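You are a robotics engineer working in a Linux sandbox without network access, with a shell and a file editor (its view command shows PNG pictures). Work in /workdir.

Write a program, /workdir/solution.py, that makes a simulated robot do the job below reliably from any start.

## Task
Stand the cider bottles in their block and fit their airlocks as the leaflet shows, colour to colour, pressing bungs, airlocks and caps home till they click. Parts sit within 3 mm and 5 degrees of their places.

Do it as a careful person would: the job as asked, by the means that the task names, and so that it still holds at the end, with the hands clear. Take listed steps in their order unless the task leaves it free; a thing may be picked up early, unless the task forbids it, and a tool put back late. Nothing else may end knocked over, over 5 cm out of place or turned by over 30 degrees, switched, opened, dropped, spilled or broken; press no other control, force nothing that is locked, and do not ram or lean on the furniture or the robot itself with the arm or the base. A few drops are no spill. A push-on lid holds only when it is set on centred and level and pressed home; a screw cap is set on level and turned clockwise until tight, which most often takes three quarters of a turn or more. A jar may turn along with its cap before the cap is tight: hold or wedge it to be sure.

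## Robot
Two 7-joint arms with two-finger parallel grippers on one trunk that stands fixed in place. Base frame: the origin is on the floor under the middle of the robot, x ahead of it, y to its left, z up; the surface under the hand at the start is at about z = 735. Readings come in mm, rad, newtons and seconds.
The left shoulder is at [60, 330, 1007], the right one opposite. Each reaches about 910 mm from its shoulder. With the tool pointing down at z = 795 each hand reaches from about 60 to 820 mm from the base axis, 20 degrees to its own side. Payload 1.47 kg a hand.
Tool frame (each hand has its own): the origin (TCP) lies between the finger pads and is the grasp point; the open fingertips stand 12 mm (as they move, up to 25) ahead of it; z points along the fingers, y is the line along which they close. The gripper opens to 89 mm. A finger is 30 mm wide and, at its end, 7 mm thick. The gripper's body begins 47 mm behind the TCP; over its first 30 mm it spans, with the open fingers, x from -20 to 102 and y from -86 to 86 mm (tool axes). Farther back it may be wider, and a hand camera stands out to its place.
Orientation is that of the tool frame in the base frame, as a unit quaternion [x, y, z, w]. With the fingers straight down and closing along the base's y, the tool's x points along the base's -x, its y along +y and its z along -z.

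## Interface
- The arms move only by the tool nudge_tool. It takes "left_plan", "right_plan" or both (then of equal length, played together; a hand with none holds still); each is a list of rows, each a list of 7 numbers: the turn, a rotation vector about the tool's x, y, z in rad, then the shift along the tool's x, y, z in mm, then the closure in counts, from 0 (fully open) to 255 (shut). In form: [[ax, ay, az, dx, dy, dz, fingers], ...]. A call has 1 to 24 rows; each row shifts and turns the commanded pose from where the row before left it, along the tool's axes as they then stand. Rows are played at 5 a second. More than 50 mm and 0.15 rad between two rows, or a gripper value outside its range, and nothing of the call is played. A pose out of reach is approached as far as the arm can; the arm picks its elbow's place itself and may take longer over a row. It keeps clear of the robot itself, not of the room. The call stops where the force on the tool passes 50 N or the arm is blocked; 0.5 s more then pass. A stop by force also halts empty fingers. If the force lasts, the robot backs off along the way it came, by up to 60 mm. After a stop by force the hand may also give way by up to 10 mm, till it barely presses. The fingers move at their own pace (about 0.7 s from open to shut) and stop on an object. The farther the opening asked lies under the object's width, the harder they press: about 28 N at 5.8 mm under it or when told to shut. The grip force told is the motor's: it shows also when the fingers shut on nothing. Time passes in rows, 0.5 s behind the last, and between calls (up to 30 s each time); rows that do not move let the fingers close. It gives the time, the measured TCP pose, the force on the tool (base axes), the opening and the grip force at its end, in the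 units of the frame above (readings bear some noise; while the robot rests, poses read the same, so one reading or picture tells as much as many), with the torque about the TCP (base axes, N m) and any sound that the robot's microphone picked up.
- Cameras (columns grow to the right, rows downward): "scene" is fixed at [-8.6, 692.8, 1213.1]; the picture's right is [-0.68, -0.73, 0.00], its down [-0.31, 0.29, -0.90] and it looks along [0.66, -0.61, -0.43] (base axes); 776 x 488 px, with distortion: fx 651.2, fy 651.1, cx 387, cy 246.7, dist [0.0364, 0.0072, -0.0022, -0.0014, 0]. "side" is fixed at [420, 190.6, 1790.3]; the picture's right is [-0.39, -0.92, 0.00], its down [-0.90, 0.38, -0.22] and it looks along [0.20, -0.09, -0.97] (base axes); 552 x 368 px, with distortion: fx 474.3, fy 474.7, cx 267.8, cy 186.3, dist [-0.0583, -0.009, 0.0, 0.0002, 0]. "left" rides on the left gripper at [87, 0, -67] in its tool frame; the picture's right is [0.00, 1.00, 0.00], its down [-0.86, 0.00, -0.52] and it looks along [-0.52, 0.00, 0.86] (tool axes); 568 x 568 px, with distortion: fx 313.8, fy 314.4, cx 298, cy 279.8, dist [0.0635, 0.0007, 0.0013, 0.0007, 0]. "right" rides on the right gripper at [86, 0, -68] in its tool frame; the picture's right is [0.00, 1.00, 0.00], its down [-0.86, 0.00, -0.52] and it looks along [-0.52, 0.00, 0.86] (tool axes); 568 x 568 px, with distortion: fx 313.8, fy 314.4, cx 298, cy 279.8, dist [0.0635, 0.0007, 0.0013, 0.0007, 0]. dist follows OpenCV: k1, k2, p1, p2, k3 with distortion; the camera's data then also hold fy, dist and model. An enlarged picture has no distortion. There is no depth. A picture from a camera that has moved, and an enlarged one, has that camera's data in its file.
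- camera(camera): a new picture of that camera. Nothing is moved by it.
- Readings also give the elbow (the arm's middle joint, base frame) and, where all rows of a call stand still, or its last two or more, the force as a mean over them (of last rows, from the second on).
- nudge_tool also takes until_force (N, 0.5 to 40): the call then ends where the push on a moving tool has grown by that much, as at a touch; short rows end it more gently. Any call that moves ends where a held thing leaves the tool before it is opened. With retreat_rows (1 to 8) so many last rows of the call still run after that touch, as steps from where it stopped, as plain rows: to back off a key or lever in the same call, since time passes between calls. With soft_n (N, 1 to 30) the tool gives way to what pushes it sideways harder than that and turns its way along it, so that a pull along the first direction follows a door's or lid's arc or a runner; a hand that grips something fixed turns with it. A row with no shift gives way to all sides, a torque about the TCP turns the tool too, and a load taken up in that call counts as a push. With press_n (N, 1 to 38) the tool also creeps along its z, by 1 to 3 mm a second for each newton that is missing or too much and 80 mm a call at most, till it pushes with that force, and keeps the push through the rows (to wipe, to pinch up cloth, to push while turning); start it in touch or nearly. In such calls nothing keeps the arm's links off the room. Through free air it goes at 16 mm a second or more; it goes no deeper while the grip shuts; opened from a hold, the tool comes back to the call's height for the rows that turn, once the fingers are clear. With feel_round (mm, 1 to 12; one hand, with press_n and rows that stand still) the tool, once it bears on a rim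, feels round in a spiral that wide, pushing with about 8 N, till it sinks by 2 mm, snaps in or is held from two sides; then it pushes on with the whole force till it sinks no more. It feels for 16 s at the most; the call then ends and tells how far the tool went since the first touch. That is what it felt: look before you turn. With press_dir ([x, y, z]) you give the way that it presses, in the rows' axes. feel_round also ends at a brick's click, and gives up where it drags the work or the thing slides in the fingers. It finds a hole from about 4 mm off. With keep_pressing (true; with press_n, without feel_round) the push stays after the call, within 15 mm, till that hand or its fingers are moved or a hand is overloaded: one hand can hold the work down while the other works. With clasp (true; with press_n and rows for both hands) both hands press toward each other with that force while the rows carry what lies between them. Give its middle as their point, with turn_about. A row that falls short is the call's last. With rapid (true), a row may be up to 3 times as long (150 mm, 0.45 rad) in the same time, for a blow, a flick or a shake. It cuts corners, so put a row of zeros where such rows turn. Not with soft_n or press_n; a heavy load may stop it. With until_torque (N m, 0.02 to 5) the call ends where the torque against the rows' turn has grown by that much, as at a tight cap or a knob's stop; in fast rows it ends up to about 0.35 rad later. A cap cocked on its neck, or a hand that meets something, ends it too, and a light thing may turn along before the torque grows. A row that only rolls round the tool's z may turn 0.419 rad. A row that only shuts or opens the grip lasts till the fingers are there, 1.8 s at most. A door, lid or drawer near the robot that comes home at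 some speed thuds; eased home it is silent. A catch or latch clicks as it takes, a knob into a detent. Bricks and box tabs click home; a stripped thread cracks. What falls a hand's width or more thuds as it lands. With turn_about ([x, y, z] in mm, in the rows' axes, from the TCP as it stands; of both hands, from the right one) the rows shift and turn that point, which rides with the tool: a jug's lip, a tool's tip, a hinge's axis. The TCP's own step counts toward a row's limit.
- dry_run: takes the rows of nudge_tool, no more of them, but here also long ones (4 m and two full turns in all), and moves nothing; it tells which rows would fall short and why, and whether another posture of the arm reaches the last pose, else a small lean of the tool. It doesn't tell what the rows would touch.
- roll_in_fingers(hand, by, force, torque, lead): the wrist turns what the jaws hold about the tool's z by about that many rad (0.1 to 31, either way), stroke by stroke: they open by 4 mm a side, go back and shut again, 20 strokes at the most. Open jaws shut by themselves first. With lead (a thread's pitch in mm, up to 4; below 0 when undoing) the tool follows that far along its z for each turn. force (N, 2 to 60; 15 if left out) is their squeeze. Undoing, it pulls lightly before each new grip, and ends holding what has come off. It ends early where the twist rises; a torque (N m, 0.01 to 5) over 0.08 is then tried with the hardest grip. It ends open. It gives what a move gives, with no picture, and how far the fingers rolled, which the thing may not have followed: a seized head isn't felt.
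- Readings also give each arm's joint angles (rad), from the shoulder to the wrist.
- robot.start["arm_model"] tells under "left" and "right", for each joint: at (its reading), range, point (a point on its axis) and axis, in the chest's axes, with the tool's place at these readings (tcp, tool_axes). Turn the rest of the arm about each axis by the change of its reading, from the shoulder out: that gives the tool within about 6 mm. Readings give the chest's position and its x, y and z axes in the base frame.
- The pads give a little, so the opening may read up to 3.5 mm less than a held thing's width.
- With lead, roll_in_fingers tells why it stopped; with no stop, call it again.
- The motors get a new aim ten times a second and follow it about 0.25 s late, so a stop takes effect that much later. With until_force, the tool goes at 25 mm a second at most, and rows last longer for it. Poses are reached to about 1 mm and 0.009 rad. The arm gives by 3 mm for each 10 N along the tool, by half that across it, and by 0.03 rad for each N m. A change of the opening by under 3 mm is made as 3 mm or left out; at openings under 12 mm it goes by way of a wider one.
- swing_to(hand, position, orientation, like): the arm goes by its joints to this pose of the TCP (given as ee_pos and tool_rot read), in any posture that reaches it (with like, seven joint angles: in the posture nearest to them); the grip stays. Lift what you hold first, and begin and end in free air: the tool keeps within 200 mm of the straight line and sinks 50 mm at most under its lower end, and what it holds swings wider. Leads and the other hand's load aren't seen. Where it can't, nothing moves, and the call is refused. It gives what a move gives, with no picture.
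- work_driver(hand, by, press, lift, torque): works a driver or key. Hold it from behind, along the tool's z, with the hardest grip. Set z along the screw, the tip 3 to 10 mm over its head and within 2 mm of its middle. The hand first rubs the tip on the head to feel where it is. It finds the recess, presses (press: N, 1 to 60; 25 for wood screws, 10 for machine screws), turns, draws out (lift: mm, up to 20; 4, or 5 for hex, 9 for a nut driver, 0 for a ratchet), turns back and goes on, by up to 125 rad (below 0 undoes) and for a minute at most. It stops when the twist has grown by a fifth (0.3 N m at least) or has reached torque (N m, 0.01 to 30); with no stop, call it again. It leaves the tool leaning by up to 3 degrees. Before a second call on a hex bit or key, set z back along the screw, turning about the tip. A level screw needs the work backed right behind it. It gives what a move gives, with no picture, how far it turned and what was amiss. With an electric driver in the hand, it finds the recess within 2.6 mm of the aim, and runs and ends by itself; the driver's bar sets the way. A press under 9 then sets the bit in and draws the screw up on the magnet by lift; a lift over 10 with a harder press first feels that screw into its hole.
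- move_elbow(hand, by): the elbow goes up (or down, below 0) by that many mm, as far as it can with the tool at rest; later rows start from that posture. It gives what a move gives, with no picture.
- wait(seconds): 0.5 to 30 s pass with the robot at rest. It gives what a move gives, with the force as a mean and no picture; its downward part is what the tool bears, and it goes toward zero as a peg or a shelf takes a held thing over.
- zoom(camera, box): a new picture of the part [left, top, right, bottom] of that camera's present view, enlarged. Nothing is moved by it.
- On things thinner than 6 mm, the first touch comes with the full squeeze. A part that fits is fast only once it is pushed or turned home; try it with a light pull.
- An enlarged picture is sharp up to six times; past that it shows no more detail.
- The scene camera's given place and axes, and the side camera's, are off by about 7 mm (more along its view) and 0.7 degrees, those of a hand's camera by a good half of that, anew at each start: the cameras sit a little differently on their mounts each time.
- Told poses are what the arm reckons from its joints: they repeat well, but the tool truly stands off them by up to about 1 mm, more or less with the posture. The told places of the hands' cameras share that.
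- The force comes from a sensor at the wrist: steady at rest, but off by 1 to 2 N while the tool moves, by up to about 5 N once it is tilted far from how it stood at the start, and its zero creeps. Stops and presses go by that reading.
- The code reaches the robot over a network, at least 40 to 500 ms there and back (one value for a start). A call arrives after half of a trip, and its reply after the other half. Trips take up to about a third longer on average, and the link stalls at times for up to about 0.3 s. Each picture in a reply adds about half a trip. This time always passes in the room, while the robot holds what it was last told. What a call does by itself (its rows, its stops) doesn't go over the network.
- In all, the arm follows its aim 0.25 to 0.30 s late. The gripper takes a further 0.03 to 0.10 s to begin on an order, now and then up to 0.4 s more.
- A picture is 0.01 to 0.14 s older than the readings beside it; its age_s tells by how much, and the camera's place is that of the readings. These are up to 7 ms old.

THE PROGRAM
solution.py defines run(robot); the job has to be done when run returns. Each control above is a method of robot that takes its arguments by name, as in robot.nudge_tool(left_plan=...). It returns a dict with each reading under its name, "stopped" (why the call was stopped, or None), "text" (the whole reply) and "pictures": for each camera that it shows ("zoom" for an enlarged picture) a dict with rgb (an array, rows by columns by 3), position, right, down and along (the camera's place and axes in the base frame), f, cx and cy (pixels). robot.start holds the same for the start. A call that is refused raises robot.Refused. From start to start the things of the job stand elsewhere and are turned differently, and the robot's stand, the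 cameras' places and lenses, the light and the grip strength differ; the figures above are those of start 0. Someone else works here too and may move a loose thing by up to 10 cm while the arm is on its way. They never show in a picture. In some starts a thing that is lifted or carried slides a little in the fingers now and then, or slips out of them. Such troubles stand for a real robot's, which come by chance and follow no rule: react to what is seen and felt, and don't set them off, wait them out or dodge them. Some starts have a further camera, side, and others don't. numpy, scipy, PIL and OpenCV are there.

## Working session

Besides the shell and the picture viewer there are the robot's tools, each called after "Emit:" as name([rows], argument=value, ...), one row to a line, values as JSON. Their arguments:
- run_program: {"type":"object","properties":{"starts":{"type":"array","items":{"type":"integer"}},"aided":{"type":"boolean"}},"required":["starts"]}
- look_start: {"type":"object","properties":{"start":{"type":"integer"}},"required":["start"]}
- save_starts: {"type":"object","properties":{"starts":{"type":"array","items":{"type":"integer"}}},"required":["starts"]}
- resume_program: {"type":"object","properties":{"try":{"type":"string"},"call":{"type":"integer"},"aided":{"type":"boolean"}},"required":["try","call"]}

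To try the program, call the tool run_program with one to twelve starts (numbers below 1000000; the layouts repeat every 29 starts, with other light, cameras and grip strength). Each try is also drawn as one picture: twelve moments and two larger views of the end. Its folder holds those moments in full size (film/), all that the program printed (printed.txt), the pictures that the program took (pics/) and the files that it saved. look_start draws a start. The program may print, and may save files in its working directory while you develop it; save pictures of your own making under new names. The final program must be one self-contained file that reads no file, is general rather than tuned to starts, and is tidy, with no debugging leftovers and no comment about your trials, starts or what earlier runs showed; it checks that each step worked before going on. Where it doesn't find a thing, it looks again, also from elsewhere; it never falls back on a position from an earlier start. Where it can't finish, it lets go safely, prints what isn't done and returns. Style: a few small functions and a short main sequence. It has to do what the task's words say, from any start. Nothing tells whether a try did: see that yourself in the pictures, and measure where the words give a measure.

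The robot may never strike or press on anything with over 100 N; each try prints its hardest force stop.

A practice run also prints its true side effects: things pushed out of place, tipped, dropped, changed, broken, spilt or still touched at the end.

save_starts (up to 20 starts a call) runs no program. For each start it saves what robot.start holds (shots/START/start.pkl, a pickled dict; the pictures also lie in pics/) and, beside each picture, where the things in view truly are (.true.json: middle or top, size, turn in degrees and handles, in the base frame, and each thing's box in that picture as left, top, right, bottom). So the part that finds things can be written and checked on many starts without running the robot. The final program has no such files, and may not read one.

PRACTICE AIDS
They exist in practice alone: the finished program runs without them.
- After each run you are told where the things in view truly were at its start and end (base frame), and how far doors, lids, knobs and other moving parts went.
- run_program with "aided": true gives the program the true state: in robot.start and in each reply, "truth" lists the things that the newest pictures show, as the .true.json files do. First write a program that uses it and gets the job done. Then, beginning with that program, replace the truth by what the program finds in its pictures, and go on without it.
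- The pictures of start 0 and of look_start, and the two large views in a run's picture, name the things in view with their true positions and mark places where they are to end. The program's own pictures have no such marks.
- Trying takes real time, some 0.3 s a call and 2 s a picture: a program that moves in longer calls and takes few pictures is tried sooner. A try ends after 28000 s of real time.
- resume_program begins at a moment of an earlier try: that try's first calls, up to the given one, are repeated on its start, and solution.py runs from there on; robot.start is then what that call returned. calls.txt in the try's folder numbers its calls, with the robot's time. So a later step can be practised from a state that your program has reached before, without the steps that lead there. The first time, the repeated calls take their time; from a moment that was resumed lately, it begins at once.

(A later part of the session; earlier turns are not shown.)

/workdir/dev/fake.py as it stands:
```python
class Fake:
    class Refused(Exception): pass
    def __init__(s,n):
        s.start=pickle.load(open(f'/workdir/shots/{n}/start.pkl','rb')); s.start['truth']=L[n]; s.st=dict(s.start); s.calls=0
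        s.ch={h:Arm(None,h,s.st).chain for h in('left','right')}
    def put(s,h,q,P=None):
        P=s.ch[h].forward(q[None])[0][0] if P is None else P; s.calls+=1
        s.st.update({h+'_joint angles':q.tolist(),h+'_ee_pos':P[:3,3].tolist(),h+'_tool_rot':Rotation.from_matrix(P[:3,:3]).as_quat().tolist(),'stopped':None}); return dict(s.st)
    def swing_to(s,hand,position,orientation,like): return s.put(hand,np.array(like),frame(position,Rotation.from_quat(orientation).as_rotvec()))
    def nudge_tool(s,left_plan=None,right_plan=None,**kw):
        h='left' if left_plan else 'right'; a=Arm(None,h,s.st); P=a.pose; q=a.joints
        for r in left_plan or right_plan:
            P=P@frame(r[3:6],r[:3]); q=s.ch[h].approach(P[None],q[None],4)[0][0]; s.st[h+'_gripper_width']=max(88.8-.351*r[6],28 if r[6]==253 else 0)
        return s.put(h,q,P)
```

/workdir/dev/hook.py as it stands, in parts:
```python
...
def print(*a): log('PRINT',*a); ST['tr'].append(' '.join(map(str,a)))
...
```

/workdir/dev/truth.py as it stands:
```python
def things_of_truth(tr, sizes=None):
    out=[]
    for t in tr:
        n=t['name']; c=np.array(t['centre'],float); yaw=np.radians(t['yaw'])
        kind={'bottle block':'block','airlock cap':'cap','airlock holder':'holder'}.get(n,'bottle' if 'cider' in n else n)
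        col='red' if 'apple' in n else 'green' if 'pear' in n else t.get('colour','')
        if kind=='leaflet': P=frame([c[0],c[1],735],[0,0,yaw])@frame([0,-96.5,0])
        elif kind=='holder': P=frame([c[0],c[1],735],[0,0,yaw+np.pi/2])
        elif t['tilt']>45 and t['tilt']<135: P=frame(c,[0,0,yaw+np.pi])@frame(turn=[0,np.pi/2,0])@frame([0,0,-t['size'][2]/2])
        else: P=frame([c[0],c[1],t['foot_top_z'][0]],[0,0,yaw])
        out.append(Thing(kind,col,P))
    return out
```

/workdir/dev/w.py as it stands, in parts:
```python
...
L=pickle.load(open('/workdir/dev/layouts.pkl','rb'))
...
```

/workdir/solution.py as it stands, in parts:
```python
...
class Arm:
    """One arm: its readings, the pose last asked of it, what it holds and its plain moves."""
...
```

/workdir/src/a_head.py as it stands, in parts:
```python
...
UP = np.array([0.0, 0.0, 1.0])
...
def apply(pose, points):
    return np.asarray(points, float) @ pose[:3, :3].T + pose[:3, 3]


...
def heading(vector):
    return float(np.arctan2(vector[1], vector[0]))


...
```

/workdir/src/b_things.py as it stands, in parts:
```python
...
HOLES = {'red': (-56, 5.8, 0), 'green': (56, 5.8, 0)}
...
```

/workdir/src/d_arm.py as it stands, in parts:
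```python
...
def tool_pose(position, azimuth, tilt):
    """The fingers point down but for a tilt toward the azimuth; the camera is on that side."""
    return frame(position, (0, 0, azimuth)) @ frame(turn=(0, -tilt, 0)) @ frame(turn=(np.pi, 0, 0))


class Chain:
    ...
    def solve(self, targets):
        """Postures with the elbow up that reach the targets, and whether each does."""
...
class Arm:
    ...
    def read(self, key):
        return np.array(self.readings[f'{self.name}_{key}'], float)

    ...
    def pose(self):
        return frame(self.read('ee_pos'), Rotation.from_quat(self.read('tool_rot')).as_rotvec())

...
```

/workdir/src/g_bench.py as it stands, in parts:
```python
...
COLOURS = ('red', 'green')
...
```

```bash
cd /workdir; cat > dev/off6.py <<'E'
exec(open('/workdir/dev/w.py').read())
exec(open('/workdir/dev/fake.py').read())
for s in range(29):
    F=Fake(s); st=dict(F.start); arms=[Arm(F,h,st) for h in('left','right')]
    T=things_of_truth(L[s]); b=[t for t in T if t.kind=='block'][0]; front=heading(-b.pose[:3,1]); out=[]
    for c in COLOURS:
        p=apply(b.pose,HOLES[c]+(12+138+15)*UP)
        for a in arms:
            tg=np.array([tool_pose(p+dz*UP,front+d,0) for d in(0,) for dz in (0,60)]); q,ok=a.chain.solve(tg)
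            out.append(f"{a.name[0]}:{'ok' if ok.all() else 'lo' if ok[0] else '--'} q4 {q[0,3]:.2f} q7 {q[0,6]:5.2f}")
    print(s,b.pose[:2,3],round(np.degrees(front)),' | '.join(out))
print(arms[0].chain.limits,arms[1].chain.limits)
E
export OMP_NUM_THREADS=1; python3 dev/off6.py
```

```text
0 [672.  91.] 174 l:-- q4 1.25 q7 -2.93 | r:-- q4 0.60 q7 -2.38 | l:ok q4 1.01 q7 -2.80 | r:-- q4 0.60 q7 -2.50
1 [714. 157.] 176 l:-- q4 1.06 q7 -2.93 | r:-- q4 0.60 q7 -2.39 | l:lo q4 0.82 q7 -2.87 | r:-- q4 0.60 q7 -2.49
2 [675.  71.] -78 l:ok q4 1.46 q7 -0.92 | r:ok q4 0.95 q7  1.98 | l:-- q4 0.60 q7 -1.01 | r:-- q4 0.60 q7  1.92
3 [ 688. -126.] -92 l:-- q4 0.60 q7 -0.94 | r:ok q4 1.51 q7  1.96 | l:-- q4 0.60 q7 -1.02 | r:-- q4 0.60 q7  1.90
4 [468.  83.] 85 l:ok q4 1.90 q7  1.99 | r:ok q4 1.49 q7 -0.77 | l:ok q4 2.30 q7  2.10 | r:ok q4 1.85 q7 -0.62
5 [527.  53.] 79 l:ok q4 1.58 q7  1.89 | r:ok q4 1.35 q7 -0.77 | l:ok q4 2.06 q7  1.96 | r:ok q4 1.74 q7 -0.62
6 [681. 104.] 54 l:-- q4 0.60 q7  1.32 | r:-- q4 0.60 q7 -0.40 | l:ok q4 1.54 q7  1.28 | r:-- q4 0.60 q7 -0.26
7 [697. 152.] 91 l:-- q4 0.60 q7  1.85 | r:-- q4 0.60 q7 -0.99 | l:ok q4 1.51 q7  1.90 | r:-- q4 0.60 q7 -0.90
8 [688.  35.] 117 l:-- q4 0.60 q7  2.43 | r:-- q4 0.60 q7 -1.53 | l:ok q4 1.13 q7  2.55 | r:ok q4 1.09 q7 -1.52
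9 [ 507. -140.] 128 l:-- q4 1.16 q7  2.93 | r:ok q4 1.85 q7 -1.82 | l:-- q4 1.24 q7  2.93 | r:ok q4 2.28 q7 -1.88
10 [506.  46.] 99 l:ok q4 1.69 q7  2.24 | r:ok q4 1.40 q7 -1.08 | l:ok q4 2.06 q7  2.38 | r:ok q4 1.89 q7 -0.98
11 [491.  43.] 64 l:ok q4 1.70 q7  1.70 | r:ok q4 1.62 q7 -0.49 | l:ok q4 2.17 q7  1.73 | r:ok q4 1.84 q7 -0.31
12 [ 413. -136.] 111 l:ok q4 1.52 q7  2.77 | r:ok q4 2.20 q7 -1.46 | l:-- q4 1.69 q7  2.93 | r:ok q4 2.58 q7 -1.43
13 [525. 154.] -6 l:ok q4 1.99 q7  0.37 | r:ok q4 1.43 q7  0.86 | l:ok q4 2.11 q7  0.15 | r:-- q4 0.60 q7  0.96
14 [634.  40.] -180 l:ok q4 1.42 q7 -2.76 | r:-- q4 0.60 q7 -2.51 | l:ok q4 1.05 q7 -2.60 | r:ok q4 1.18 q7 -2.65
15 [704.  92.] -89 l:ok q4 1.38 q7 -1.18 | r:-- q4 0.60 q7  2.18 | l:-- q4 0.60 q7 -1.23 | r:-- q4 0.60 q7  2.10
16 [611. -55.] -83 l:ok q4 1.40 q7 -0.79 | r:ok q4 1.74 q7  1.95 | l:-- q4 0.60 q7 -0.90 | r:ok q4 1.09 q7  1.89
17 [658.  65.] 85 l:-- q4 0.60 q7  1.88 | r:-- q4 0.60 q7 -0.95 | l:ok q4 1.55 q7  1.94 | r:ok q4 1.10 q7 -0.85
18 [725.  95.] -85 l:ok q4 1.24 q7 -1.12 | r:-- q4 0.60 q7  2.09 | l:-- q4 0.60 q7 -1.18 | r:-- q4 0.60 q7  2.03
19 [478. -18.] 155 l:-- q4 1.87 q7 -2.93 | r:ok q4 1.70 q7 -2.03 | l:ok q4 1.74 q7 -2.79 | r:ok q4 2.13 q7 -2.13
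20 [ 502. -100.] -90 l:ok q4 1.70 q7 -0.74 | r:ok q4 2.22 q7  2.12 | l:ok q4 1.22 q7 -0.87 | r:ok q4 1.81 q7  2.01
21 [648.  86.] 175 l:ok q4 1.40 q7 -2.92 | r:-- q4 0.60 q7 -2.39 | l:ok q4 1.17 q7 -2.76 | r:lo q4 0.89 q7 -2.51
22 [563.   7.] -159 l:ok q4 1.78 q7 -2.27 | r:ok q4 1.42 q7 -2.83 | l:ok q4 1.28 q7 -2.16 | r:-- q4 1.56 q7 -2.93
23 [698.  79.] 86 l:-- q4 0.60 q7  1.86 | r:-- q4 0.60 q7 -0.98 | l:ok q4 1.36 q7  1.91 | r:-- q4 0.60 q7 -0.89
24 [459. -78.] 153 l:ok q4 1.76 q7 -2.91 | r:ok q4 1.93 q7 -2.06 | l:ok q4 1.59 q7 -2.73 | r:ok q4 2.30 q7 -2.19
25 [ 681. -136.] 91 l:-- q4 0.60 q7  2.20 | r:lo q4 0.68 q7 -1.32 | l:-- q4 0.60 q7  2.29 | r:ok q4 1.59 q7 -1.27
26 [593. -41.] -10 l:ok q4 1.10 q7  0.51 | r:ok q4 1.73 q7  0.60 | l:ok q4 1.44 q7  0.36 | r:ok q4 1.34 q7  0.75
27 [546. 156.] 70 l:ok q4 1.71 q7  1.58 | r:-- q4 0.60 q7 -0.51 | l:ok q4 2.19 q7  1.58 | r:ok q4 1.18 q7 -0.36
28 [675. -27.] -161 l:ok q4 1.06 q7 -2.34 | r:lo q4 0.73 q7 -2.93 | l:-- q4 0.60 q7 -2.24 | r:-- q4 0.92 q7 -2.93
[[-2.93 -1.9  -2.93  0.6  -2.93 -1.54 -2.93]
 [ 2.93  1.94  2.93  3.04  2.93  2.99  2.93]] [[-2.93 -1.9  -2.93  0.6  -2.93 -1.54 -2.93]
 [ 2.93  1.94  2.93  3.04  2.93  2.99  2.93]]
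```

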